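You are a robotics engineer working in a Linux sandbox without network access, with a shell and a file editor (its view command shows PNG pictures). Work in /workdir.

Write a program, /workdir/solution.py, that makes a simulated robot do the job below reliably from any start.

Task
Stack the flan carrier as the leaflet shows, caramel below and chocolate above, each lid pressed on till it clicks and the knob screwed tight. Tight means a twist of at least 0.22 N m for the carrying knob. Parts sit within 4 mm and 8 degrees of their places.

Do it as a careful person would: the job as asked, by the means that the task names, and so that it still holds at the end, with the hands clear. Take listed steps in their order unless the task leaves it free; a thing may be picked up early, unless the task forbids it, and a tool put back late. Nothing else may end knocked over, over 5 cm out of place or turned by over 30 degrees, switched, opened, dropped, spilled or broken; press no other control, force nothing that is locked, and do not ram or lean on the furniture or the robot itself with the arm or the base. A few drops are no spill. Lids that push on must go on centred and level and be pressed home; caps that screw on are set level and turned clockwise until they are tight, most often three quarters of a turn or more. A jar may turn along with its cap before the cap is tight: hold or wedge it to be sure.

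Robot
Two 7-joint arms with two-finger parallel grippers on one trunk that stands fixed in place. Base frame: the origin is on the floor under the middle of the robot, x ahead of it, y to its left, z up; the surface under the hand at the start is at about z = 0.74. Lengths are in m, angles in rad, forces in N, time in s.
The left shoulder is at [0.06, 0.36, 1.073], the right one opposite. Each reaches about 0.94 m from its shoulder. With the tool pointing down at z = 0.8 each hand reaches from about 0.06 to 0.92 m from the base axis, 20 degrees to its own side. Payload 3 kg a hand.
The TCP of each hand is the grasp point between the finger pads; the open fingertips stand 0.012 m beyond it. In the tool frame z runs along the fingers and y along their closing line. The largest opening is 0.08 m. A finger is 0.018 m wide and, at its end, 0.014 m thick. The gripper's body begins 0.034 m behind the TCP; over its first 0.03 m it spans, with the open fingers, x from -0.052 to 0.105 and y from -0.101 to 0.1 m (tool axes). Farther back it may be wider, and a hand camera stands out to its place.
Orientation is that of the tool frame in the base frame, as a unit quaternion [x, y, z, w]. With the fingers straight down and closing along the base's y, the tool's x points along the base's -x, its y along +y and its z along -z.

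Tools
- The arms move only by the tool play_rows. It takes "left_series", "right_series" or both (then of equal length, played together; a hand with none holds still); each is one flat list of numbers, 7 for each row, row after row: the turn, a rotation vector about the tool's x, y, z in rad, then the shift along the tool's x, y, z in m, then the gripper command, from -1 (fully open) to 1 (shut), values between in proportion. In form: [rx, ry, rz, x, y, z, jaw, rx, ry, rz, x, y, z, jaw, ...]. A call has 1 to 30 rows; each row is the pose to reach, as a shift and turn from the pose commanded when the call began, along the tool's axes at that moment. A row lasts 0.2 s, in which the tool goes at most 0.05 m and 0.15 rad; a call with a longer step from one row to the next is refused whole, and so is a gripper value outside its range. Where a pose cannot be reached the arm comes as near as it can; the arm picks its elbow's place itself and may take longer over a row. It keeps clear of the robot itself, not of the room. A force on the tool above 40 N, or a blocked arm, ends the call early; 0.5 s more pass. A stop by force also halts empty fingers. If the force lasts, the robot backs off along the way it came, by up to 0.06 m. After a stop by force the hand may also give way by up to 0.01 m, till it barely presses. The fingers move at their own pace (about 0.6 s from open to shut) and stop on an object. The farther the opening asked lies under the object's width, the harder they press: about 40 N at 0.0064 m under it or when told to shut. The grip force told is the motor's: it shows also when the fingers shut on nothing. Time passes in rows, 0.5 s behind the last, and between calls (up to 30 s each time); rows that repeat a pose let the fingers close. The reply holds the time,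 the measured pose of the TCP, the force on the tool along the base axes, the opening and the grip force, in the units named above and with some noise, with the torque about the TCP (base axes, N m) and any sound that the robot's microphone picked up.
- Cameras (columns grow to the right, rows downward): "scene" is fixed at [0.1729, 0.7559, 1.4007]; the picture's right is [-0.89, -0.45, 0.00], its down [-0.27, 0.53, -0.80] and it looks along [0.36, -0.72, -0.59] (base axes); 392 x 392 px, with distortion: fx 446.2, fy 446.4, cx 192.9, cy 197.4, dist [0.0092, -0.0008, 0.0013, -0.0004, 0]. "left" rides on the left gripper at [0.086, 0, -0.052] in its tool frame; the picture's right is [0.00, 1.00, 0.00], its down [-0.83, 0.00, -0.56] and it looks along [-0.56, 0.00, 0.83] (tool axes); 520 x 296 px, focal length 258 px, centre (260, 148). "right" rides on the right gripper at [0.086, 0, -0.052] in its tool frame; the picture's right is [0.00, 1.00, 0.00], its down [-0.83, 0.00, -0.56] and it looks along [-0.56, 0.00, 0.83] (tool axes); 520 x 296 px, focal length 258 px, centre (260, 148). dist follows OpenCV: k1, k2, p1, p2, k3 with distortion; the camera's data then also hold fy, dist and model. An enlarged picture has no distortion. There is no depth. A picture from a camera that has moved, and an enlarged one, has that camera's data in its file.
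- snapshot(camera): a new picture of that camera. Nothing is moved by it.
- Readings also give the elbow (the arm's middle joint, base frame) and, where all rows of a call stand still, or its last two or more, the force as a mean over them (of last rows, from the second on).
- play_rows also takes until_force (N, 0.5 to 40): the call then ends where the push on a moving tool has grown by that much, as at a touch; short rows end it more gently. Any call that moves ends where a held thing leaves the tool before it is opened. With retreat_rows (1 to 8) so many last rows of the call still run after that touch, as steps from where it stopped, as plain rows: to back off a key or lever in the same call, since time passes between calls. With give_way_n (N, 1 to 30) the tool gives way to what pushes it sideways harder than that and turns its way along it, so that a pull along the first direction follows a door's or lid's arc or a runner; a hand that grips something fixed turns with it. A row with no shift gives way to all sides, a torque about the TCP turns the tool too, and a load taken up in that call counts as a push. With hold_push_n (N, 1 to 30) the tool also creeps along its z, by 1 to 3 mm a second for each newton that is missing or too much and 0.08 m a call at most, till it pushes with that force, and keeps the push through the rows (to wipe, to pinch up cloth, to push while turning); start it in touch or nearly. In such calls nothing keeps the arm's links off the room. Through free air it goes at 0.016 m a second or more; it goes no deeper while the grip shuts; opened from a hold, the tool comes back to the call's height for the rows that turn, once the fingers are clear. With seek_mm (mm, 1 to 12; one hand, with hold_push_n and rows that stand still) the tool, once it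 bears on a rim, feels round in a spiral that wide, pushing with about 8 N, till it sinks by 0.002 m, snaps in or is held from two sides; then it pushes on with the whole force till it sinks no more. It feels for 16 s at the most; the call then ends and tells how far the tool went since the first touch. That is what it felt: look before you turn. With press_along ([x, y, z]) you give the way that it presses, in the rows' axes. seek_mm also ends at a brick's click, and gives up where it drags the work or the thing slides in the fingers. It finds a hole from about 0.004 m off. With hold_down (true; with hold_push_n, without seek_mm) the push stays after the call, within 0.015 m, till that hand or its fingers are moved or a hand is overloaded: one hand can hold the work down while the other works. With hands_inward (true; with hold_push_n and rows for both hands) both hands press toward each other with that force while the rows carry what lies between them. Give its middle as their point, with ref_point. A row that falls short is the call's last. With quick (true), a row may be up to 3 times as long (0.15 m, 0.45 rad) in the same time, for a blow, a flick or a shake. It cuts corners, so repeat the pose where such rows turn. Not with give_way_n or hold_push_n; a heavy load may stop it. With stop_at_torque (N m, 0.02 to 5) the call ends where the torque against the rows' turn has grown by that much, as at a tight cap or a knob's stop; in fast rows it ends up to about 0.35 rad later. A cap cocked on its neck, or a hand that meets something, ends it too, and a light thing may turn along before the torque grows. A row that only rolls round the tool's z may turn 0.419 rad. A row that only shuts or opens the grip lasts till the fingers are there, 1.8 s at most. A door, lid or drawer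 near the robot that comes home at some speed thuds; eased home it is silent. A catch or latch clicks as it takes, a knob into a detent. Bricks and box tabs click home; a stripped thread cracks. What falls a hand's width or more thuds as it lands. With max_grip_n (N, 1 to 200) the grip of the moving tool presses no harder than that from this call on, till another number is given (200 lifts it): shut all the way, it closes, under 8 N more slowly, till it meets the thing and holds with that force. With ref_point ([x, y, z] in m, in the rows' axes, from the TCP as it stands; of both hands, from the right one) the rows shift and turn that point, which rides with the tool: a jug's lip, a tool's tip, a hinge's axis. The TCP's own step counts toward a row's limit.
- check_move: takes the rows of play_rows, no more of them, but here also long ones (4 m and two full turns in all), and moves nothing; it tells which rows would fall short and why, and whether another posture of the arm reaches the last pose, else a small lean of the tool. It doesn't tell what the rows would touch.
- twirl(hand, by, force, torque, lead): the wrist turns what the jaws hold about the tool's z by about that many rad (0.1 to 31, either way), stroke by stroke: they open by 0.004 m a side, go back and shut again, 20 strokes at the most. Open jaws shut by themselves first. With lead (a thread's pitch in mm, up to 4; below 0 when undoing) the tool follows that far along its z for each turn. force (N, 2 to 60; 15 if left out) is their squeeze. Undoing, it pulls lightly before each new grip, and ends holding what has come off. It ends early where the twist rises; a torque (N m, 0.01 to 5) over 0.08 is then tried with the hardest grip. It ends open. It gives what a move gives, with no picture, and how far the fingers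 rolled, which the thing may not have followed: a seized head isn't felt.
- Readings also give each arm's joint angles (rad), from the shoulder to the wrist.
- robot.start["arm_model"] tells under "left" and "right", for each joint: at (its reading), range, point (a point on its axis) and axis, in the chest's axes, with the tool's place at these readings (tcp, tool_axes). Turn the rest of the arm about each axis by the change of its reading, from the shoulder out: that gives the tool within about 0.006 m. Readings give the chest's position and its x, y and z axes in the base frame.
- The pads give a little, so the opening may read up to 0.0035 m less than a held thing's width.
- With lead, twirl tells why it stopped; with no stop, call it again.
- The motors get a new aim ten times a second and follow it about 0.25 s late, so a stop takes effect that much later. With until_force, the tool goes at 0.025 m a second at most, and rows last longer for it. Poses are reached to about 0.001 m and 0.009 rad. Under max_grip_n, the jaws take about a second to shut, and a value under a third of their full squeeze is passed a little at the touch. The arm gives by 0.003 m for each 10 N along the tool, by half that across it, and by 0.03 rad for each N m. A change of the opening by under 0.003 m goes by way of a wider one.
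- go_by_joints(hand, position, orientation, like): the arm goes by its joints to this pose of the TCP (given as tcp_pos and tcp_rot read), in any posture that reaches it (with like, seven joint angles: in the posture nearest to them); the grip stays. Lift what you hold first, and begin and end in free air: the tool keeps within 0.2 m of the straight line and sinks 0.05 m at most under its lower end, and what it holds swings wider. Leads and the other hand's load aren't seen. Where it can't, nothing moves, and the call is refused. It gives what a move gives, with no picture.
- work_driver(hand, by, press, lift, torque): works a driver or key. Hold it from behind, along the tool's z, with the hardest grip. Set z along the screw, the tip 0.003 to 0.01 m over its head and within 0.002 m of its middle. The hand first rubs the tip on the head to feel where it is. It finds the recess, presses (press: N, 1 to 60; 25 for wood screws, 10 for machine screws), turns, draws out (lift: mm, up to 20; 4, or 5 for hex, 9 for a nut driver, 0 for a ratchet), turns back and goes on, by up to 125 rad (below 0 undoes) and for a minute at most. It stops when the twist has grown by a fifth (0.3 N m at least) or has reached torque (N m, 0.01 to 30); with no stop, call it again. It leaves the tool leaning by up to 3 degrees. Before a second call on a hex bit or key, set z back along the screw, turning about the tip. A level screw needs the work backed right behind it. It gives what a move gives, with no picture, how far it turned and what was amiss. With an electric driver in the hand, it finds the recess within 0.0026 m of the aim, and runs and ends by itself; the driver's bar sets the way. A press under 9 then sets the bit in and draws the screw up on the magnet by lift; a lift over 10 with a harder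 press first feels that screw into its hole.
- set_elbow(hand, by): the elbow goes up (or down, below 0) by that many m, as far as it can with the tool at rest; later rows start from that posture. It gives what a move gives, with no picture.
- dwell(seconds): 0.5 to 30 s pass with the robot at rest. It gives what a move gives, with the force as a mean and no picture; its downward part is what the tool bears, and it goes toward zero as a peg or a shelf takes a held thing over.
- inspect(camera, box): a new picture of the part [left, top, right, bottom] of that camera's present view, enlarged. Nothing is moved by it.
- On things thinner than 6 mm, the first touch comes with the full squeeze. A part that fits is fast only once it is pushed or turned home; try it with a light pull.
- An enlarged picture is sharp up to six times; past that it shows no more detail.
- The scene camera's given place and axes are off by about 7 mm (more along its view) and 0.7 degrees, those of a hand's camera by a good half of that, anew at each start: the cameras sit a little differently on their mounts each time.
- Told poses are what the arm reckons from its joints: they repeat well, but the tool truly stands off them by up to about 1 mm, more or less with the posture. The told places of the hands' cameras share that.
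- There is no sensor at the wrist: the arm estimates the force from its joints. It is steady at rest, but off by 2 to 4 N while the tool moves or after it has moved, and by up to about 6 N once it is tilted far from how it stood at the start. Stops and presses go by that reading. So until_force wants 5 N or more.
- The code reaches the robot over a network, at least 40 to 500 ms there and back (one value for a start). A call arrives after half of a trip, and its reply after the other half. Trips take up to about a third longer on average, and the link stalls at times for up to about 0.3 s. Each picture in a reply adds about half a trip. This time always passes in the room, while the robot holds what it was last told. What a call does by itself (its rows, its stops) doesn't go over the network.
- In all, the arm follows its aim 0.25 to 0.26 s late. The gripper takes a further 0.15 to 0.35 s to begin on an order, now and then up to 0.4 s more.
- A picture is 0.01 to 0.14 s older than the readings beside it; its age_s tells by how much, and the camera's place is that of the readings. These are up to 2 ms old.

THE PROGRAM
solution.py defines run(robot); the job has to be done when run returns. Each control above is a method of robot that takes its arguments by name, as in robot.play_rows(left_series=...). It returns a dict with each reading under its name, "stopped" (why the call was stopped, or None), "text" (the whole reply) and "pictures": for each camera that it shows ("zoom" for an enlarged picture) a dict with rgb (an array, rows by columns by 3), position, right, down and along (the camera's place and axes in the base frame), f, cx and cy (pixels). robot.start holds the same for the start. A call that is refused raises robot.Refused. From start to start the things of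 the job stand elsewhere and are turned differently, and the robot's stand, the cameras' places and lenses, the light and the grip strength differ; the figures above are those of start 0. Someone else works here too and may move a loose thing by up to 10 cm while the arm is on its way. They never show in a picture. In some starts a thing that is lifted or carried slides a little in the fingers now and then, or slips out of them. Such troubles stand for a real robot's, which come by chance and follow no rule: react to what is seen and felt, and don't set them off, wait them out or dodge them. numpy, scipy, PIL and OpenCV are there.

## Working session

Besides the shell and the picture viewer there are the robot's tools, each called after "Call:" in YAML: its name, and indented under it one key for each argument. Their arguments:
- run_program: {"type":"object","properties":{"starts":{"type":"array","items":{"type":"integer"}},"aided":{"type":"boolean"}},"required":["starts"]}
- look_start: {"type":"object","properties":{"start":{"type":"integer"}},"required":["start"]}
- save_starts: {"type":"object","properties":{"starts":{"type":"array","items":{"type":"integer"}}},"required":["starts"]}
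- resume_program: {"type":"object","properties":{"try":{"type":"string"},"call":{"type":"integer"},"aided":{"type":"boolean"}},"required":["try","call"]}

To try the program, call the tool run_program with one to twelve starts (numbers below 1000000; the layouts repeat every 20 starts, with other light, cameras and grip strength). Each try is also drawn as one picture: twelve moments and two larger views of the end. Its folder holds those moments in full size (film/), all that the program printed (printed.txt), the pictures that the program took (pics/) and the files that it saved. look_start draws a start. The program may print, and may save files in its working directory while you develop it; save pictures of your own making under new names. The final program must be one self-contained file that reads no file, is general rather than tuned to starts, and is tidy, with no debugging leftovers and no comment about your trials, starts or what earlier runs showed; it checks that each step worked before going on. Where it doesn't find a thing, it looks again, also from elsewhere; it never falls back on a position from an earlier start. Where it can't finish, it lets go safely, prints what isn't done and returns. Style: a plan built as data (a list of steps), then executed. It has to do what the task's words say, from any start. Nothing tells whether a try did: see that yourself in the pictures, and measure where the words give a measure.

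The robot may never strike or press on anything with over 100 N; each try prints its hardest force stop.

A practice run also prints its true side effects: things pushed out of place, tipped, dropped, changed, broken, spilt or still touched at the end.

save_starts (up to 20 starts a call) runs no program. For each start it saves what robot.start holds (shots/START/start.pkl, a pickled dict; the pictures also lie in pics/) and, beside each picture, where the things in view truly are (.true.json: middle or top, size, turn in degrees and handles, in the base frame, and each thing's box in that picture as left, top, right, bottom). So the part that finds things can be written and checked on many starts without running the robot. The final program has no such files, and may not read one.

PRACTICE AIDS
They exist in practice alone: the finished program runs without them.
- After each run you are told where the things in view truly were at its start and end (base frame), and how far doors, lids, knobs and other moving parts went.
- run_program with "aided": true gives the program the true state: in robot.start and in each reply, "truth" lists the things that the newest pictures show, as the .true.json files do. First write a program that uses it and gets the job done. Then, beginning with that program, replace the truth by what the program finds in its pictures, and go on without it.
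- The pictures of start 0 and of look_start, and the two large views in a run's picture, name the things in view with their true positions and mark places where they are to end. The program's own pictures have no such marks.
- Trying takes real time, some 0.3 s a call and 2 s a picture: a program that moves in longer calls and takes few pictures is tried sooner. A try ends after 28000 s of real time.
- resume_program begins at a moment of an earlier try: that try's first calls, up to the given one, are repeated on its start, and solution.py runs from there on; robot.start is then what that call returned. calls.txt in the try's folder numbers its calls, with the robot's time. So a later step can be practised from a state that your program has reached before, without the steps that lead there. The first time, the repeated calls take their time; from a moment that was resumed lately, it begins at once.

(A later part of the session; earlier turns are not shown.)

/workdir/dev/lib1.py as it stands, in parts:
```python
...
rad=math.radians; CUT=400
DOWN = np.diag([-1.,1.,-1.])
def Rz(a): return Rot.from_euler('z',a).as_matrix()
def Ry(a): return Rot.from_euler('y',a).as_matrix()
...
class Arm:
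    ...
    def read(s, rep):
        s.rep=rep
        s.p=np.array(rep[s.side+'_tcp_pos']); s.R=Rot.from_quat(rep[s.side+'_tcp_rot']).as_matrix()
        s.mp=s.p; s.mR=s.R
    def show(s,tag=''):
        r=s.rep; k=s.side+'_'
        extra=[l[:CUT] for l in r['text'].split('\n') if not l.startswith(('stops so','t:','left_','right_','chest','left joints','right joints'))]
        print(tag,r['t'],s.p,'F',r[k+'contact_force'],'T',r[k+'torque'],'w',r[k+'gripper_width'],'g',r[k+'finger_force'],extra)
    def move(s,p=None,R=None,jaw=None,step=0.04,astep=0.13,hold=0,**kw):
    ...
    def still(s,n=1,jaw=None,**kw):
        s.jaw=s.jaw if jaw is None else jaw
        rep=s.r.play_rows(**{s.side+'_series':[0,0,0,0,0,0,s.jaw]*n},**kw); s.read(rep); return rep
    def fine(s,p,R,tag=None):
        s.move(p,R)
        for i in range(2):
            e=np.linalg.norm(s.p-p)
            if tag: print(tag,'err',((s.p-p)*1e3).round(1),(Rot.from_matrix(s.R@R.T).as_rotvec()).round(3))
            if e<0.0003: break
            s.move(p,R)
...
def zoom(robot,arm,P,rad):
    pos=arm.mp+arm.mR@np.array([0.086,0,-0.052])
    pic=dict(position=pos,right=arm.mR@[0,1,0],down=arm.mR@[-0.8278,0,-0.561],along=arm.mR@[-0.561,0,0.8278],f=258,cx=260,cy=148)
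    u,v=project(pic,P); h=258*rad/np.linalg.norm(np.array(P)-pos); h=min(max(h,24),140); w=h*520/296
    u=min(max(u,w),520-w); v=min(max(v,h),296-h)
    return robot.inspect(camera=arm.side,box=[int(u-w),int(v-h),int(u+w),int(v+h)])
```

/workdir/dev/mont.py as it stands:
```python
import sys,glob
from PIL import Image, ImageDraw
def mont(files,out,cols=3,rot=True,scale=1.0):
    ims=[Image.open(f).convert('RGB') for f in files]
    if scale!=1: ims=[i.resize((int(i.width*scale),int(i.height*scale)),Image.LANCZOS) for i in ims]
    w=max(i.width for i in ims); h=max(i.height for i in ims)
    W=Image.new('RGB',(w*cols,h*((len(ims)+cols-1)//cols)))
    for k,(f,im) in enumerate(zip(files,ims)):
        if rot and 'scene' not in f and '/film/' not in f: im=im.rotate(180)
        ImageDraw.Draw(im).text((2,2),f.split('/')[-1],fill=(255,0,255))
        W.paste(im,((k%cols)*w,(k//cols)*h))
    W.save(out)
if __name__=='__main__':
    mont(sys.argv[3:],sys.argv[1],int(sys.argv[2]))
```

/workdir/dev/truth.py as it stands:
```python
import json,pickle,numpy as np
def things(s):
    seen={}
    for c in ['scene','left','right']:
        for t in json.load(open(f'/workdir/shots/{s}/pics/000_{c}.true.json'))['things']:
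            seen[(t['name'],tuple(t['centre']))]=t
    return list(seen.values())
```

View /tmp/a.png

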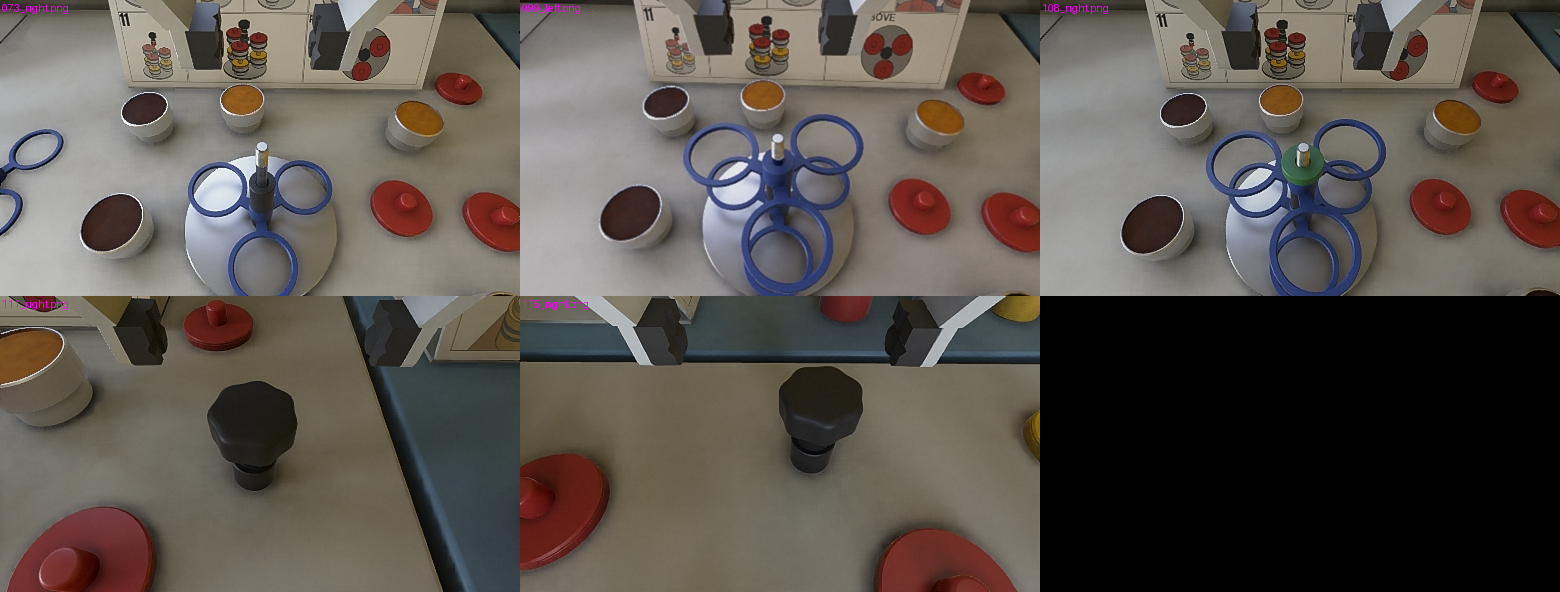

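```bash
cd /workdir
cat dev/lib1.py > solution.py; cat >> solution.py <<'EOF'
def run(robot):
    L=Arm(robot,'left'); R=Arm(robot,'right')
    B=np.array([0.586,0.097]); A=R
    K=np.array([0.642,-0.217])
    for yaw in (-90,0):
        Rm=Rz(rad(yaw))@DOWN
        R.move([*K,0.83],Rm,jaw=-1,hold=3); R.move([*K,0.790],Rm,step=0.01); R.still(1,jaw=1); R.show('grip')
        if yaw: R.still(1,jaw=-1); R.move([*K,0.83],Rm)
    R.move([*K,0.96],Rm); robot.snapshot(camera='right')
    Rm=Rz(rad(150))@DOWN
    R.move([*B,0.96],Rm); R.fine(np.array([*B,0.935]),Rm); zoom(robot,R,[*B,0.89],0.04)
    R.move([*B,0.90],Rm,step=0.002,until_force=5); R.show('touch'); zoom(robot,R,[*B,0.89],0.04)
    for k in range(4):
        rows=[]
        for i in range(1,6): rows+=[0,0,0.2*i,0,0,0,1]
        r=robot.play_rows(right_series=rows,hold_push_n=5,stop_at_torque=0.15); R.read(r); R.show('turn')
        if r['stopped']: break
    zoom(robot,R,[*B,0.89],0.04)
    for k in range(3):
        r=robot.twirl(hand='right',by=12,force=20,torque=0.3,lead=1.25); R.read(r); R.show('twirl'); print({k:v for k,v in r.items() if not k.startswith(('left','right_','chest','text'))})
        zoom(robot,R,[*B,0.89],0.04)
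    R.move([*B,0.98],jaw=-1);  robot.snapshot(camera='right')
EOF
```

```text
(no output)
```

Call:
resume_program:
  try: "010_start19"
  call: 96

```text
start 19: the program ran to its end; ended at 322 s after 29 calls; force stops 0; side effects: none; picture: runs/011_start19/film.png
truly, at the start (base frame, m): flan carrier base middle [0.586, 0.097, 0.808], turned -88.0 degrees; short spacer middle [0.391, -0.198, 0.75], turned 38.0 degrees; cup rack middle [0.473, 0.345, 0.751], turned -90.0 degrees; caramel flan cup middle [0.432, 0.222, 0.76], turned 64.0 degrees; caramel flan cup middle [0.695, -0.082, 0.76], turned -148.0 degrees; caramel flan cup middle [0.721, 0.121, 0.76], turned -141.0 degrees; long spacer middle [0.598, -0.281, 0.76], turned -168.0 degrees; cup rack middle [0.633, 0.408, 0.751], turned 175.0 degrees; chocolate flan cup middle [0.572, 0.227, 0.76], turned -170.0 degrees; chocolate flan cup middle [0.495, -0.085, 0.76], turned -92.0 degrees; chocolate flan cup middle [0.705, 0.233, 0.76], turned 106.0 degrees; thick washer middle [0.391, -0.254, 0.744], turned 114.0 degrees; flan lid middle [0.421, 0.059, 0.751], turned -116.0 degrees; flan lid middle [0.4, -0.088, 0.751], turned -102.0 degrees; flan lid middle [0.477, -0.222, 0.751], turned -139.0 degrees; flan lid middle [0.589, -0.143, 0.751], turned -174.0 degrees
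truly, at the end (base frame, m): flan carrier base middle [0.586, 0.097, 0.808], turned -88.0 degrees; short spacer middle [0.585, 0.097, 0.758], turned 38.0 degrees; cup rack middle [0.574, 0.097, 0.779], turned -88.0 degrees; caramel flan cup middle [0.432, 0.222, 0.76], turned 64.0 degrees; caramel flan cup middle [0.695, -0.082, 0.76], turned -148.0 degrees; caramel flan cup middle [0.721, 0.121, 0.76], turned -141.0 degrees; long spacer middle [0.586, 0.097, 0.81], turned -83.0 degrees; cup rack middle [0.59, 0.108, 0.841], turned 159.0 degrees; chocolate flan cup middle [0.572, 0.227, 0.76], turned -170.0 degrees; chocolate flan cup middle [0.495, -0.085, 0.76], turned -92.0 degrees; chocolate flan cup middle [0.705, 0.233, 0.76], turned 106.0 degrees; thick washer middle [0.586, 0.097, 0.856], turned 114.0 degrees; flan lid middle [0.421, 0.059, 0.751], turned -116.0 degrees; flan lid middle [0.589, -0.143, 0.751], turned -174.0 degrees; flan lid middle [0.782, -0.184, 0.751], turned 160.0 degrees; flan lid middle [0.602, -0.049, 0.751], turned -79.0 degrees
grip 137.1 [ 0.6417 -0.2163  0.7906] F [1.4, 0.6, -0.4] T [-0.12, 0.09, 0.0] w 0.0361 g 32.6 []
grip 146.5 [ 0.6417 -0.2177  0.7893] F [0.7, 0.0, -1.2] T [-0.08, -0.07, 0.12] w 0.0363 g 32.8 []
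touch 158.1 [0.5864 0.0971 0.9168] F [0.7, 0.6, -0.3] T [-0.04, -0.01, 0.12] w 0.0363 g 33.1 ["stopped in row 11 (right hand): the force on the tool changed by as much as was asked; the commanded pose now lies on the row's line, as far along as the tool got"]
turn 159.8 [0.5863 0.097  0.9166] F [-0.6, -0.6, 4.6] T [-0.06, -0.15, 0.09] w 0.0363 g 32.3 []
turn 161.4 [0.5862 0.0972 0.9164] F [-0.7, -1.7, 4.8] T [0.14, 0.04, 0.05] w 0.0363 g 32.5 []
turn 164.2 [0.5859 0.0972 0.9162] F [0.5, 0.5, 0.2] T [0.09, -0.12, 0.2] w 0.0363 g 33.3 ['stopped in row 5 (right hand): the torque grew by the amount asked; the commanded pose is now the measured one']
twirl 215.6 [0.5858 0.097  0.9129] F [0.9, -0.7, -0.8] T [0.09, -0.05, 0.04] w 0.0554 g 0.0 ['fingers rolled: 12.008', 'strokes: 5']
{'stopped': None, 't': 215.6, 'fingers rolled': 12.008, 'strokes': 5, 'pictures': {}}
twirl 268.3 [0.5867 0.0977 0.9111] F [-0.7, -1.7, -1.1] T [0.12, -0.12, 0.08] w 0.0554 g 0.1 ['fingers rolled: 12.008', 'strokes: 5']
{'stopped': None, 't': 268.3, 'fingers rolled': 12.008, 'strokes': 5, 'pictures': {}}
twirl 320.6 [0.5861 0.0976 0.909 ] F [-0.8, 0.6, 0.5] T [-0.07, -0.09, 0.05] w 0.0554 g 0.2 ['fingers rolled: 10.681', 'strokes: 6', 'stopped: the twist at the wrist rose to the torque asked for']
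{'stopped': 'the twist at the wrist rose to the torque asked for', 't': 320.6, 'fingers rolled': 10.681, 'strokes': 6, 'pictures': {}}
```

```bash
cd /workdir; d=$(ls -d runs/* | tail -1); head -8 $d/printed.txt | cut -c1-300; python3 dev/mont.py /tmp/a.png 3 $(ls $d/pics/*.png | grep -v scene| tail -8 | sed -n '2,5p;7,8p')
```

```text
grip 137.1 [ 0.6417 -0.2163  0.7906] F [1.4, 0.6, -0.4] T [-0.12, 0.09, 0.0] w 0.0361 g 32.6 []
grip 146.5 [ 0.6417 -0.2177  0.7893] F [0.7, 0.0, -1.2] T [-0.08, -0.07, 0.12] w 0.0363 g 32.8 []
touch 158.1 [0.5864 0.0971 0.9168] F [0.7, 0.6, -0.3] T [-0.04, -0.01, 0.12] w 0.0363 g 33.1 ["stopped in row 11 (right hand): the force on the tool changed by as much as was asked; the commanded pose now lies on the row's line, as far along as the tool got"]
turn 159.8 [0.5863 0.097  0.9166] F [-0.6, -0.6, 4.6] T [-0.06, -0.15, 0.09] w 0.0363 g 32.3 []
turn 161.4 [0.5862 0.0972 0.9164] F [-0.7, -1.7, 4.8] T [0.14, 0.04, 0.05] w 0.0363 g 32.5 []
turn 164.2 [0.5859 0.0972 0.9162] F [0.5, 0.5, 0.2] T [0.09, -0.12, 0.2] w 0.0363 g 33.3 ['stopped in row 5 (right hand): the torque grew by the amount asked; the commanded pose is now the measured one']
twirl 215.6 [0.5858 0.097  0.9129] F [0.9, -0.7, -0.8] T [0.09, -0.05, 0.04] w 0.0554 g 0.0 ['fingers rolled: 12.008', 'strokes: 5']
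{'stopped': None, 't': 215.6, 'fingers rolled': 12.008, 'strokes': 5, 'pictures': {}}
```

View /tmp/a.png

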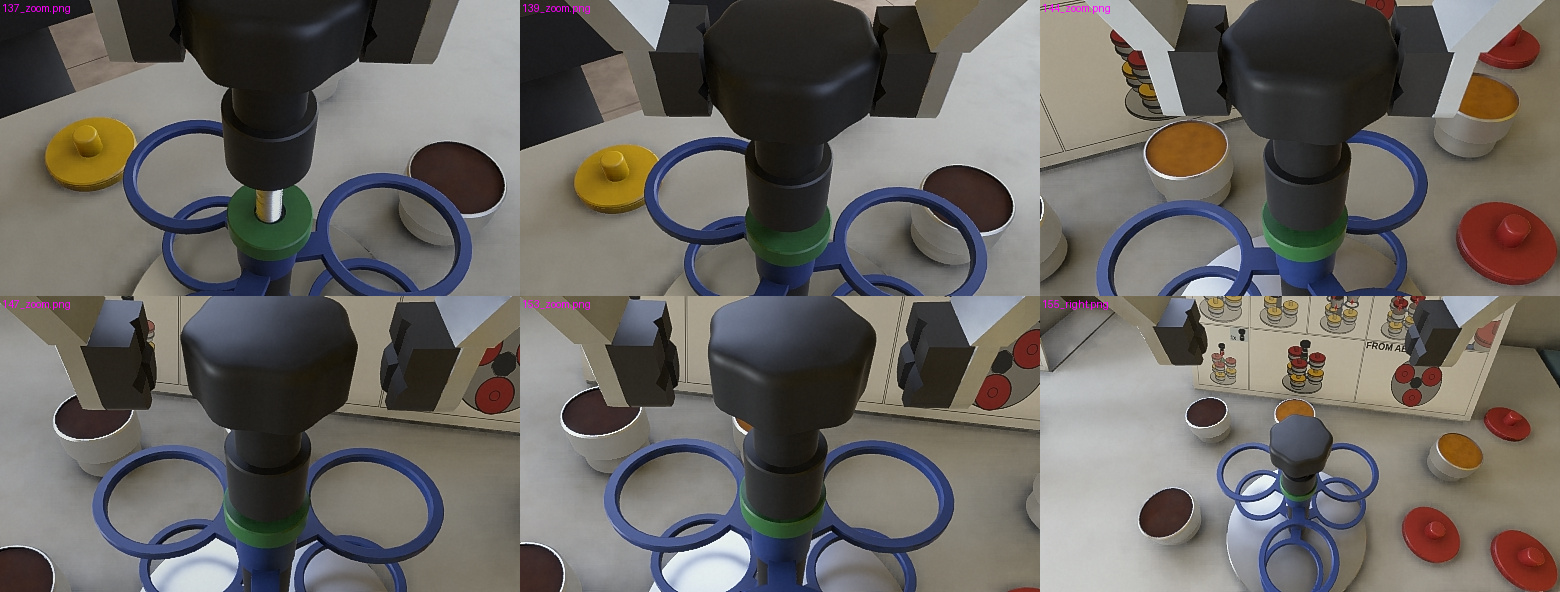

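```bash
cd /workdir
tail -4 runs/011_start19/calls.txt
cat dev/lib1.py > solution.py; cat >> solution.py <<'EOF'
def run(robot):
    R=Arm(robot,'right')
    def tq():
        r=robot.dwell(seconds=2); return r['right_torque'][2]
    print('free',[tq() for i in range(4)])
    R.still(1,jaw=1,max_grip_n=200); print('held',tq(),R.rep['right_gripper_width'])
    y0=Rot.from_matrix(R.R@DOWN.T).as_rotvec()[2]
    for k in range(22):
        r=robot.play_rows(right_series=[0,0,0.03,0,0,0,1]); R.read(r)
        t=[t for t in robot.snapshot(camera='scene')['truth'] if 'base' in t['name']][0]['yaw'] if k%3==0 else ''
        print(round(Rot.from_matrix(R.R@DOWN.T).as_rotvec()[2]-y0,3),tq(),R.rep['right_gripper_width'],t,[l for l in r['text'].split('\n') if 'heard' in l or 'stopped' in l])
EOF
```

```text
122 320.6 s twirl
123 320.7 s inspect
124 321.7 s play_rows
125 321.8 s snapshot
```

Call:
resume_program:
  try: "011_start19"
  call: 122
  aided: true

```text
start 19: the program ran to its end; ended at 409 s after 58 calls; force stops 0; side effects: fl handle is still touched; picture: runs/012_start19/film.png
truly, at the start (base frame, m): flan carrier base middle [0.586, 0.097, 0.808], turned -88.0 degrees; short spacer middle [0.391, -0.198, 0.75], turned 38.0 degrees; cup rack middle [0.473, 0.345, 0.751], turned -90.0 degrees; caramel flan cup middle [0.432, 0.222, 0.76], turned 64.0 degrees; caramel flan cup middle [0.695, -0.082, 0.76], turned -148.0 degrees; caramel flan cup middle [0.721, 0.121, 0.76], turned -141.0 degrees; long spacer middle [0.598, -0.281, 0.76], turned -168.0 degrees; cup rack middle [0.633, 0.408, 0.751], turned 175.0 degrees; chocolate flan cup middle [0.572, 0.227, 0.76], turned -170.0 degrees; chocolate flan cup middle [0.495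, -0.085, 0.76], turned -92.0 degrees; chocolate flan cup middle [0.705, 0.233, 0.76], turned 106.0 degrees; thick washer middle [0.391, -0.254, 0.744], turned 114.0 degrees; flan lid middle [0.421, 0.059, 0.751], turned -116.0 degrees; flan lid middle [0.4, -0.088, 0.751], turned -102.0 degrees; flan lid middle [0.477, -0.222, 0.751], turned -139.0 degrees; flan lid middle [0.589, -0.143, 0.751], turned -174.0 degrees
truly, at the end (base frame, m): flan carrier base middle [0.587, 0.096, 0.808], turned -109.0 degrees; short spacer middle [0.587, 0.096, 0.758], turned 17.0 degrees; cup rack middle [0.576, 0.1, 0.779], turned -109.0 degrees; caramel flan cup middle [0.432, 0.222, 0.76], turned 64.0 degrees; caramel flan cup middle [0.695, -0.082, 0.76], turned -148.0 degrees; caramel flan cup middle [0.721, 0.121, 0.76], turned -141.0 degrees; long spacer middle [0.587, 0.096, 0.81], turned -104.0 degrees; cup rack middle [0.595, 0.105, 0.841], turned 137.0 degrees; chocolate flan cup middle [0.572, 0.227, 0.76], turned -170.0 degrees; chocolate flan cup middle [0.495, -0.085, 0.76], turned -92.0 degrees; chocolate flan cup middle [0.705, 0.233, 0.76], turned 106.0 degrees; thick washer middle [0.588, 0.096, 0.856], turned 91.0 degrees; flan lid middle [0.421, 0.059, 0.751], turned -116.0 degrees; flan lid middle [0.589, -0.143, 0.751], turned -174.0 degrees; flan lid middle [0.782, -0.184, 0.751], turned 160.0 degrees; flan lid middle [0.602, -0.049, 0.751], turned -79.0 degrees
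free [0.08, 0.05, 0.05, 0.1]
held 0.08 0.0363
-0.022 0.11 0.0363 -88.0 []
-0.056 0.28 0.0363  []
-0.082 0.25 0.0363  []
-0.11 0.32 0.0363 -88.0 []
-0.144 0.23 0.0363  []
-0.172 0.23 0.0363  []
-0.202 0.32 0.0363 -90.0 []
-0.234 0.29 0.0363  []
-0.268 0.09 0.0363  []
-0.298 0.11 0.0363 -94.0 []
-0.324 0.34 0.0363  []
-0.353 0.33 0.0363  []
-0.383 0.26 0.0363 -97.0 []
-0.415 0.21 0.0363  []
-0.439 0.17 0.0363  []
-0.48 0.24 0.0363 -101.0 []
-0.504 0.29 0.0363  []
-0.539 0.12 0.0363  []
-0.561 0.11 0.0363 -104.0 []
-0.596 0.29 0.0363  []
-0.633 0.12 0.0363  []
-0.66 0.08 0.0363 -109.0 []
```

```bash
cd /workdir
cat dev/lib1.py > solution.py; cat >> solution.py <<'EOF'
def run(robot):
    R=Arm(robot,'right')
    def tq():
        r=robot.dwell(seconds=2); return r['right_torque'][2],r['right_contact_force'][2]
    R.still(1,jaw=1,max_grip_n=200); print('held',tq(),R.rep['right_gripper_width'])
    R.move(R.p-[0,0,0.004],step=0.001,until_force=5)
    R.still(10,hold_push_n=20,hold_down=True); print('pressed',tq(),R.p)
    y0=Rot.from_matrix(R.R@DOWN.T).as_rotvec()[2]
    for k in range(20):
        r=robot.play_rows(right_series=[0,0,0.02,0,0,0,1,0,0,0.04,0,0,0,1]+[0,0,0.04,0,0,0,1]*4,hold_push_n=20,hold_down=True); R.read(r)
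        t=[t for t in robot.snapshot(camera='scene')['truth'] if 'base' in t['name']][0]['yaw'] if k%3==0 else ''
        print(round(Rot.from_matrix(R.R@DOWN.T).as_rotvec()[2]-y0,3),r['right_torque'][2],tq(),R.p[2],t,[l for l in r['text'].split('\n') if 'heard' in l or 'stopped' in l])
    R.still(1,jaw=-1); R.move(R.p+[0,0,0.06])
EOF
```

```text
(no output)
```

Call:
resume_program:
  try: "011_start19"
  call: 122
  aided: true

```text
start 19: the program ran to its end; ended at 422 s after 54 calls; force stops 0; side effects: none; picture: runs/013_start19/film.png
truly, at the start (base frame, m): flan carrier base middle [0.586, 0.097, 0.808], turned -88.0 degrees; short spacer middle [0.391, -0.198, 0.75], turned 38.0 degrees; cup rack middle [0.473, 0.345, 0.751], turned -90.0 degrees; caramel flan cup middle [0.432, 0.222, 0.76], turned 64.0 degrees; caramel flan cup middle [0.695, -0.082, 0.76], turned -148.0 degrees; caramel flan cup middle [0.721, 0.121, 0.76], turned -141.0 degrees; long spacer middle [0.598, -0.281, 0.76], turned -168.0 degrees; cup rack middle [0.633, 0.408, 0.751], turned 175.0 degrees; chocolate flan cup middle [0.572, 0.227, 0.76], turned -170.0 degrees; chocolate flan cup middle [0.495, -0.085, 0.76], turned -92.0 degrees; chocolate flan cup middle [0.705, 0.233, 0.76], turned 106.0 degrees; thick washer middle [0.391, -0.254, 0.744], turned 114.0 degrees; flan lid middle [0.421, 0.059, 0.751], turned -116.0 degrees; flan lid middle [0.4, -0.088, 0.751], turned -102.0 degrees; flan lid middle [0.477, -0.222, 0.751], turned -139.0 degrees; flan lid middle [0.589, -0.143, 0.751], turned -174.0 degrees
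truly, at the end (base frame, m): flan carrier base middle [0.586, 0.099, 0.808], turned -89.0 degrees; short spacer middle [0.586, 0.098, 0.758], turned 36.0 degrees; cup rack middle [0.575, 0.099, 0.779], turned -90.0 degrees; caramel flan cup middle [0.432, 0.222, 0.76], turned 64.0 degrees; caramel flan cup middle [0.695, -0.082, 0.76], turned -148.0 degrees; caramel flan cup middle [0.721, 0.121, 0.76], turned -141.0 degrees; long spacer middle [0.586, 0.098, 0.81], turned -85.0 degrees; cup rack middle [0.591, 0.109, 0.841], turned 155.0 degrees; chocolate flan cup middle [0.572, 0.227, 0.76], turned -170.0 degrees; chocolate flan cup middle [0.495, -0.085, 0.76], turned -92.0 degrees; chocolate flan cup middle [0.705, 0.233, 0.76], turned 106.0 degrees; thick washer middle [0.587, 0.099, 0.856], turned 110.0 degrees; flan lid middle [0.421, 0.059, 0.751], turned -116.0 degrees; flan lid middle [0.4, -0.088, 0.751], turned -102.0 degrees; flan lid middle [0.477, -0.222, 0.751], turned -139.0 degrees; flan lid middle [0.589, -0.143, 0.751], turned -174.0 degrees
held (0.07, 0.2) 0.0363
pressed (0.02, 19.2) [0.5862 0.0976 0.909 ]
-0.036 0.31 (0.11, 20.0) 0.9089 -88.0 []
-0.072 0.27 (0.18, 20.1) 0.9088  []
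-0.11 0.43 (0.23, 20.8) 0.9087  []
-0.148 0.55 (0.16, 20.0) 0.9086 -89.0 []
-0.19 0.52 (0.21, 20.3) 0.9085  []
-0.222 0.48 (0.41, 19.4) 0.9084  []
-0.266 0.66 (0.29, 20.0) 0.9085 -89.0 []
-0.304 0.33 (0.26, 19.2) 0.9084  []
-0.341 0.45 (0.38, 18.5) 0.9083  []
-0.381 0.6 (0.37, 18.3) 0.9081 -89.0 []
-0.427 0.54 (0.29, 20.2) 0.9077  []
-0.467 0.51 (0.34, 21.4) 0.9076  []
-0.504 0.55 (0.45, 18.0) 0.9077 -89.0 []
-0.547 0.57 (0.27, 21.6) 0.9074  []
-0.59 0.58 (0.24, 18.8) 0.9072  []
-0.627 0.5 (0.31, 20.0) 0.9067 -89.0 []
-0.667 0.48 (0.14, 22.2) 0.906  []
-0.706 0.44 (0.38, 19.5) 0.9056  []
-0.743 0.57 (0.37, 18.7) 0.9055 -89.0 []
-0.781 0.59 (0.44, 20.0) 0.9052  []
```

```bash
cd /workdir
cat dev/lib1.py > solution.py; cat >> solution.py <<'EOF'
import json
def run(robot):
    L=Arm(robot,'left'); R=Arm(robot,'right')
    T={}
    def snap(A):
        r=robot.snapshot(camera=A.side)
        for t in r['truth']: T[(t['name'],tuple(t['centre']))]=t
    Rs=Ry(rad(12))@DOWN
    R.move([0.44,-0.45,1.12],Rs)
    def go(A,p,Rm):
        A.move(p,Rm)
        if np.linalg.norm(A.p-p)>0.004: print('short',p,A.p)
        snap(A)
    def calib(A,near):
        c=min([t['centre'] for t in T.values() if 'cup' in t['name'] and 'rack' not in t['name'] or 'lid' in t['name']],key=lambda c:np.hypot(c[0]-near[0],c[1]-near[1]))
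        A.move([c[0],c[1],1.0],DOWN)
        for yaw in (-80,0,80): go(A,np.array([c[0],c[1],0.91]),Rz(rad(yaw))@DOWN)
        A.move([c[0],c[1],1.0],DOWN)
    for x,y in ((0.42,0.40),(0.42,0.33),(0.42,0.12),(0.42,0.05),(0.62,0.05),(0.62,0.12),(0.62,0.33),(0.62,0.40)): go(L,np.array([x,y,1.12]),Rs)
    calib(L,(0.5,0.25)); L.move([0.44,0.5,1.12],Rs)
    for x,y in ((0.42,-0.22),(0.42,-0.15),(0.62,-0.15),(0.62,-0.22)): go(R,np.array([x,y,1.12]),Rs)
    calib(R,(0.52,-0.1))
    json.dump(list(T.values()),open('truth.json','w'))
EOF
```

```text
(no output)
```

Call:
run_program:
  starts: [17,4,8,10,14,7]
  aided: true

```text
start 17: the program ran to its end; ended at 51 s after 42 calls; force stops 0; side effects: none; picture: runs/014_start17/film.png
truly, at the start (base frame, m): flan carrier base middle [0.64, 0.13, 0.808], turned -90.0 degrees; short spacer middle [0.683, -0.054, 0.75], turned -117.0 degrees; cup rack middle [0.506, 0.419, 0.751], turned -102.0 degrees; caramel flan cup middle [0.457, 0.25, 0.76], turned 119.0 degrees; caramel flan cup middle [0.46, 0.119, 0.76], turned -63.0 degrees; caramel flan cup middle [0.679, 0.287, 0.76], turned 49.0 degrees; long spacer middle [0.533, 0.052, 0.76], turned 108.0 degrees; cup rack middle [0.737, 0.424, 0.751], turned -92.0 degrees; chocolate flan cup middle [0.572, 0.276, 0.76], turned 74.0 degrees; chocolate flan cup middle [0.616, 0.004, 0.76], turned -99.0 degrees; chocolate flan cup middle [0.763, 0.203, 0.76], turned -170.0 degrees; thick washer middle [0.412, -0.208, 0.744], turned 18.0 degrees; flan lid middle [0.763, -0.083, 0.751], turned -77.0 degrees; flan lid middle [0.462, 0.01, 0.751], turned -86.0 degrees; flan lid middle [0.77, 0.02, 0.751], turned -88.0 degrees; flan lid middle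 [0.878, -0.138, 0.751], turned 17.0 degrees
truly, at the end (base frame, m): flan carrier base middle [0.64, 0.13, 0.808], turned -90.0 degrees; short spacer middle [0.683, -0.054, 0.75], turned -117.0 degrees; cup rack middle [0.506, 0.419, 0.751], turned -102.0 degrees; caramel flan cup middle [0.457, 0.25, 0.76], turned 119.0 degrees; caramel flan cup middle [0.46, 0.119, 0.76], turned -63.0 degrees; caramel flan cup middle [0.679, 0.287, 0.76], turned 49.0 degrees; long spacer middle [0.533, 0.052, 0.76], turned 108.0 degrees; cup rack middle [0.737, 0.424, 0.751], turned -92.0 degrees; chocolate flan cup middle [0.572, 0.276, 0.76], turned 74.0 degrees; chocolate flan cup middle [0.616, 0.004, 0.76], turned -99.0 degrees; chocolate flan cup middle [0.763, 0.203, 0.76], turned -170.0 degrees; thick washer middle [0.412, -0.208, 0.744], turned 18.0 degrees; flan lid middle [0.763, -0.083, 0.751], turned -77.0 degrees; flan lid middle [0.462, 0.01, 0.751], turned -86.0 degrees; flan lid middle [0.77, 0.02, 0.751], turned -88.0 degrees; flan lid middle [0.878, -0.138, 0.751], turned 17.0 degrees

start 4: the program ran to its end; ended at 54 s after 42 calls; force stops 0; side effects: none; picture: runs/014_start4/film.png
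truly, at the start (base frame, m): flan carrier base middle [0.703, 0.031, 0.808], turned -103.0 degrees; short spacer middle [0.443, -0.018, 0.75], turned 88.0 degrees; cup rack middle [0.492, 0.3, 0.751], turned 119.0 degrees; caramel flan cup middle [0.402, 0.059, 0.76], turned -124.0 degrees; caramel flan cup middle [0.661, 0.203, 0.76], turned -84.0 degrees; caramel flan cup middle [0.543, 0.025, 0.76], turned -98.0 degrees; long spacer middle [0.55, -0.056, 0.76], turned -139.0 degrees; cup rack middle [0.727, 0.338, 0.751], turned -1.0 degrees; chocolate flan cup middle [0.542, 0.147, 0.76], turned 136.0 degrees; chocolate flan cup middle [0.52, -0.297, 0.76], turned -42.0 degrees; chocolate flan cup middle [0.746, 0.171, 0.76], turned -92.0 degrees; thick washer middle [0.443, -0.212, 0.744], turned -158.0 degrees; flan lid middle [0.735, -0.243, 0.751], turned -178.0 degrees; flan lid middle [0.473, -0.124, 0.751], turned -112.0 degrees; flan lid middle [0.568, -0.137, 0.751], turned -105.0 degrees; flan lid middle [0.435, -0.314, 0.751], turned -94.0 degrees
truly, at the end (base frame, m): flan carrier base middle [0.703, 0.031, 0.808], turned -103.0 degrees; short spacer middle [0.443, -0.018, 0.75], turned 88.0 degrees; cup rack middle [0.492, 0.3, 0.751], turned 119.0 degrees; caramel flan cup middle [0.402, 0.059, 0.76], turned -124.0 degrees; caramel flan cup middle [0.661, 0.203, 0.76], turned -84.0 degrees; caramel flan cup middle [0.543, 0.025, 0.76], turned -98.0 degrees; long spacer middle [0.55, -0.056, 0.76], turned -139.0 degrees; cup rack middle [0.727, 0.338, 0.751], turned -1.0 degrees; chocolate flan cup middle [0.542, 0.147, 0.76], turned 136.0 degrees; chocolate flan cup middle [0.52, -0.297, 0.76], turned -42.0 degrees; chocolate flan cup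 middle [0.746, 0.171, 0.76], turned -92.0 degrees; thick washer middle [0.443, -0.212, 0.744], turned -158.0 degrees; flan lid middle [0.735, -0.243, 0.751], turned -178.0 degrees; flan lid middle [0.473, -0.124, 0.751], turned -112.0 degrees; flan lid middle [0.568, -0.137, 0.751], turned -105.0 degrees; flan lid middle [0.435, -0.314, 0.751], turned -94.0 degrees

start 8: the program ran to its end; ended at 48 s after 42 calls; force stops 0; side effects: none; picture: runs/014_start8/film.png
truly, at the start (base frame, m): flan carrier base middle [0.54, 0.13, 0.808], turned -90.0 degrees; short spacer middle [0.327, 0.019, 0.75], turned 74.0 degrees; cup rack middle [0.394, 0.4, 0.751], turned 83.0 degrees; caramel flan cup middle [0.605, 0.306, 0.76], turned 174.0 degrees; caramel flan cup middle [0.517, -0.011, 0.76], turned -153.0 degrees; caramel flan cup middle [0.68, 0.313, 0.76], turned 2.0 degrees; long spacer middle [0.431, -0.203, 0.76], turned -156.0 degrees; cup rack middle [0.59, 0.443, 0.751], turned 95.0 degrees; chocolate flan cup middle [0.4, 0.172, 0.76], turned -28.0 degrees; chocolate flan cup middle [0.391, 0.268, 0.76], turned -148.0 degrees; chocolate flan cup middle [0.665, 0.175, 0.76], turned -168.0 degrees; thick washer middle [0.377, -0.149, 0.744], turned -45.0 degrees; flan lid middle [0.506, -0.106, 0.751], turned -12.0 degrees; flan lid middle [0.611, -0.102, 0.751], turned 103.0 degrees; flan lid middle [0.541, -0.2, 0.751], turned -37.0 degrees; flan lid middle [0.822, -0.143, 0.751], turned 179.0 degrees
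truly, at the end (base frame, m): flan carrier base middle [0.54, 0.13, 0.808], turned -90.0 degrees; short spacer middle [0.327, 0.019, 0.75], turned 74.0 degrees; cup rack middle [0.394, 0.4, 0.751], turned 83.0 degrees; caramel flan cup middle [0.605, 0.306, 0.76], turned 174.0 degrees; caramel flan cup middle [0.517, -0.011, 0.76], turned -153.0 degrees; caramel flan cup middle [0.68, 0.313, 0.76], turned 2.0 degrees; cup rack middle [0.59, 0.443, 0.751], turned 95.0 degrees; chocolate flan cup middle [0.4, 0.172, 0.76], turned -28.0 degrees; chocolate flan cup middle [0.391, 0.268, 0.76], turned -148.0 degrees; chocolate flan cup middle [0.665, 0.175, 0.76], turned -168.0 degrees; thick washer middle [0.377, -0.149, 0.744], turned -45.0 degrees; flan lid middle [0.506, -0.106, 0.751], turned -12.0 degrees; flan lid middle [0.611, -0.102, 0.751], turned 103.0 degrees; flan lid middle [0.541, -0.2, 0.751], turned -37.0 degrees; flan lid middle [0.822, -0.143, 0.751], turned 179.0 degrees; flan lid middle [0.681, -0.19, 0.751], turned -97.0 degrees

start 10: the program ran to its end; ended at 58 s after 42 calls; force stops 0; side effects: none; picture: runs/014_start10/film.png
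truly, at the start (base frame, m): flan carrier base middle [0.64, 0.13, 0.808], turned -90.0 degrees; short spacer middle [0.521, -0.223, 0.75], turned 156.0 degrees; cup rack middle [0.489, 0.437, 0.751], turned -3.0 degrees; caramel flan cup middle [0.454, 0.252, 0.76], turned -113.0 degrees; caramel flan cup middle [0.646, -0.003, 0.76], turned 156.0 degrees; caramel flan cup middle [0.667, 0.251, 0.76], turned -88.0 degrees; long spacer middle [0.458, -0.184, 0.76], turned -60.0 degrees; cup rack middle [0.702, 0.392, 0.751], turned -83.0 degrees; chocolate flan cup middle [0.542, 0.292, 0.76], turned -65.0 degrees; chocolate flan cup middle [0.644, -0.102, 0.76], turned -132.0 degrees; chocolate flan cup middle [0.781, 0.247, 0.76], turned 94.0 degrees; thick washer middle [0.469, 0.07, 0.744], turned -161.0 degrees; flan lid middle [0.758, -0.084, 0.751], turned -56.0 degrees; flan lid middle [0.438, -0.041, 0.751], turned 156.0 degrees; flan lid middle [0.874, -0.181, 0.751], turned -83.0 degrees; flan lid middle [0.536, -0.119, 0.751], turned 117.0 degrees
truly, at the end (base frame, m): flan carrier base middle [0.64, 0.13, 0.808], turned -90.0 degrees; short spacer middle [0.521, -0.223, 0.75], turned 156.0 degrees; cup rack middle [0.489, 0.437, 0.751], turned -3.0 degrees; caramel flan cup middle [0.454, 0.252, 0.76], turned -113.0 degrees; caramel flan cup middle [0.646, -0.003, 0.76], turned 156.0 degrees; caramel flan cup middle [0.667, 0.251, 0.76], turned -88.0 degrees; long spacer middle [0.458, -0.184, 0.76], turned -60.0 degrees; cup rack middle [0.702, 0.392, 0.751], turned -83.0 degrees; chocolate flan cup middle [0.542, 0.292, 0.76], turned -65.0 degrees; chocolate flan cup middle [0.644, -0.102, 0.76], turned -132.0 degrees; chocolate flan cup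 middle [0.781, 0.247, 0.76], turned 94.0 degrees; thick washer middle [0.469, 0.07, 0.744], turned -161.0 degrees; flan lid middle [0.758, -0.084, 0.751], turned -56.0 degrees; flan lid middle [0.438, -0.041, 0.751], turned 156.0 degrees; flan lid middle [0.874, -0.181, 0.751], turned -83.0 degrees; flan lid middle [0.536, -0.119, 0.751], turned 117.0 degrees

start 14: the program ran to its end; ended at 61 s after 42 calls; force stops 0; side effects: none; picture: runs/014_start14/film.png
truly, at the start (base frame, m): flan carrier base middle [0.64, 0.23, 0.808], turned -90.0 degrees; short spacer middle [0.589, -0.142, 0.75], turned -69.0 degrees; cup rack middle [0.526, 0.52, 0.751], turned -66.0 degrees; caramel flan cup middle [0.514, 0.245, 0.76], turned 178.0 degrees; caramel flan cup middle [0.821, -0.076, 0.76], turned 37.0 degrees; caramel flan cup middle [0.679, 0.36, 0.76], turned -91.0 degrees; long spacer middle [0.54, 0.022, 0.76], turned -173.0 degrees; cup rack middle [0.85, 0.563, 0.751], turned -15.0 degrees; chocolate flan cup middle [0.438, 0.328, 0.76], turned 153.0 degrees; chocolate flan cup middle [0.768, 0.258, 0.76], turned 38.0 degrees; chocolate flan cup middle [0.558, 0.354, 0.76], turned -3.0 degrees; thick washer middle [0.494, -0.123, 0.744], turned -118.0 degrees; flan lid middle [0.738, 0.068, 0.751], turned -152.0 degrees; flan lid middle [0.436, 0.193, 0.751], turned 3.0 degrees; flan lid middle [0.575, -0.061, 0.751], turned -32.0 degrees; flan lid middle [0.45, -0.043, 0.751], turned 84.0 degrees
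truly, at the end (base frame, m): flan carrier base middle [0.64, 0.23, 0.808], turned -90.0 degrees; short spacer middle [0.589, -0.142, 0.75], turned -69.0 degrees; cup rack middle [0.526, 0.52, 0.751], turned -66.0 degrees; caramel flan cup middle [0.514, 0.245, 0.76], turned 178.0 degrees; caramel flan cup middle [0.821, -0.076, 0.76], turned 37.0 degrees; caramel flan cup middle [0.679, 0.36, 0.76], turned -91.0 degrees; long spacer middle [0.54, 0.022, 0.76], turned -173.0 degrees; cup rack middle [0.85, 0.563, 0.751], turned -15.0 degrees; chocolate flan cup middle [0.438, 0.328, 0.76], turned 153.0 degrees; chocolate flan cup middle [0.768, 0.258, 0.76], turned 38.0 degrees; chocolate flan cup middle [0.558, 0.354, 0.76], turned -3.0 degrees; thick washer middle [0.494, -0.123, 0.744], turned -118.0 degrees; flan lid middle [0.738, 0.068, 0.751], turned -152.0 degrees; flan lid middle [0.436, 0.193, 0.751], turned 3.0 degrees; flan lid middle [0.575, -0.061, 0.751], turned -32.0 degrees; flan lid middle [0.45, -0.043, 0.751], turned 84.0 degrees

start 7: the program ran to its end; ended at 51 s after 42 calls; force stops 0; side effects: none; picture: runs/014_start7/film.png
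truly, at the start (base frame, m): flan carrier base middle [0.54, 0.121, 0.808], turned -84.0 degrees; short spacer middle [0.424, 0.205, 0.75], turned 90.0 degrees; cup rack middle [0.406, 0.407, 0.751], turned 4.0 degrees; caramel flan cup middle [0.377, 0.264, 0.76], turned -178.0 degrees; caramel flan cup middle [0.536, -0.119, 0.76], turned 69.0 degrees; caramel flan cup middle [0.546, 0.34, 0.76], turned 157.0 degrees; long spacer middle [0.344, -0.136, 0.76], turned -130.0 degrees; cup rack middle [0.693, 0.404, 0.751], turned -5.0 degrees; chocolate flan cup middle [0.457, 0.266, 0.76], turned -90.0 degrees; chocolate flan cup middle [0.333, -0.205, 0.76], turned -133.0 degrees; chocolate flan cup middle [0.641, 0.261, 0.76], turned -27.0 degrees; thick washer middle [0.392, 0.098, 0.744], turned -54.0 degrees; flan lid middle [0.673, -0.049, 0.751], turned -112.0 degrees; flan lid middle [0.36, 0.18, 0.751], turned 169.0 degrees; flan lid middle [0.367, -0.002, 0.751], turned 29.0 degrees; flan lid middle [0.435, -0.166, 0.751], turned -55.0 degrees
truly, at the end (base frame, m): flan carrier base middle [0.54, 0.121, 0.808], turned -84.0 degrees; short spacer middle [0.424, 0.205, 0.75], turned 90.0 degrees; cup rack middle [0.406, 0.407, 0.751], turned 4.0 degrees; caramel flan cup middle [0.377, 0.264, 0.76], turned -178.0 degrees; caramel flan cup middle [0.536, -0.119, 0.76], turned 69.0 degrees; caramel flan cup middle [0.546, 0.34, 0.76], turned 157.0 degrees; long spacer middle [0.344, -0.136, 0.76], turned -130.0 degrees; cup rack middle [0.693, 0.404, 0.751], turned -5.0 degrees; chocolate flan cup middle [0.457, 0.266, 0.76], turned -90.0 degrees; chocolate flan cup middle [0.333, -0.205, 0.76], turned -133.0 degrees; chocolate flan cup middle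 [0.641, 0.261, 0.76], turned -27.0 degrees; thick washer middle [0.392, 0.098, 0.744], turned -54.0 degrees; flan lid middle [0.673, -0.049, 0.751], turned -112.0 degrees; flan lid middle [0.36, 0.18, 0.751], turned 169.0 degrees; flan lid middle [0.367, -0.002, 0.751], turned 29.0 degrees; flan lid middle [0.435, -0.166, 0.751], turned -55.0 degrees
```

```bash
cd /workdir
ls runs/014_start17 runs/014_start17/pics | head -20 | tr '\n' ' '; f=($(ls runs/014_start17/pics/*.png | grep -v 000_)); python3 dev/mont.py /tmp/a.png 3 ${f[0]} ${f[2]} ${f[4]} ${f[7]} ${f[8]} ${f[10]} ${f[11]} ${f[14]} ${f[15]}
```

```text
runs/014_start17: calls.txt film film.png pics printed.txt solution.py truth.json  runs/014_start17/pics: 000_left.json 000_left.png 000_right.json 000_right.png 000_scene.json 000_scene.png 003_left.json 003_left.png 005_left.json 005_left.png 
```

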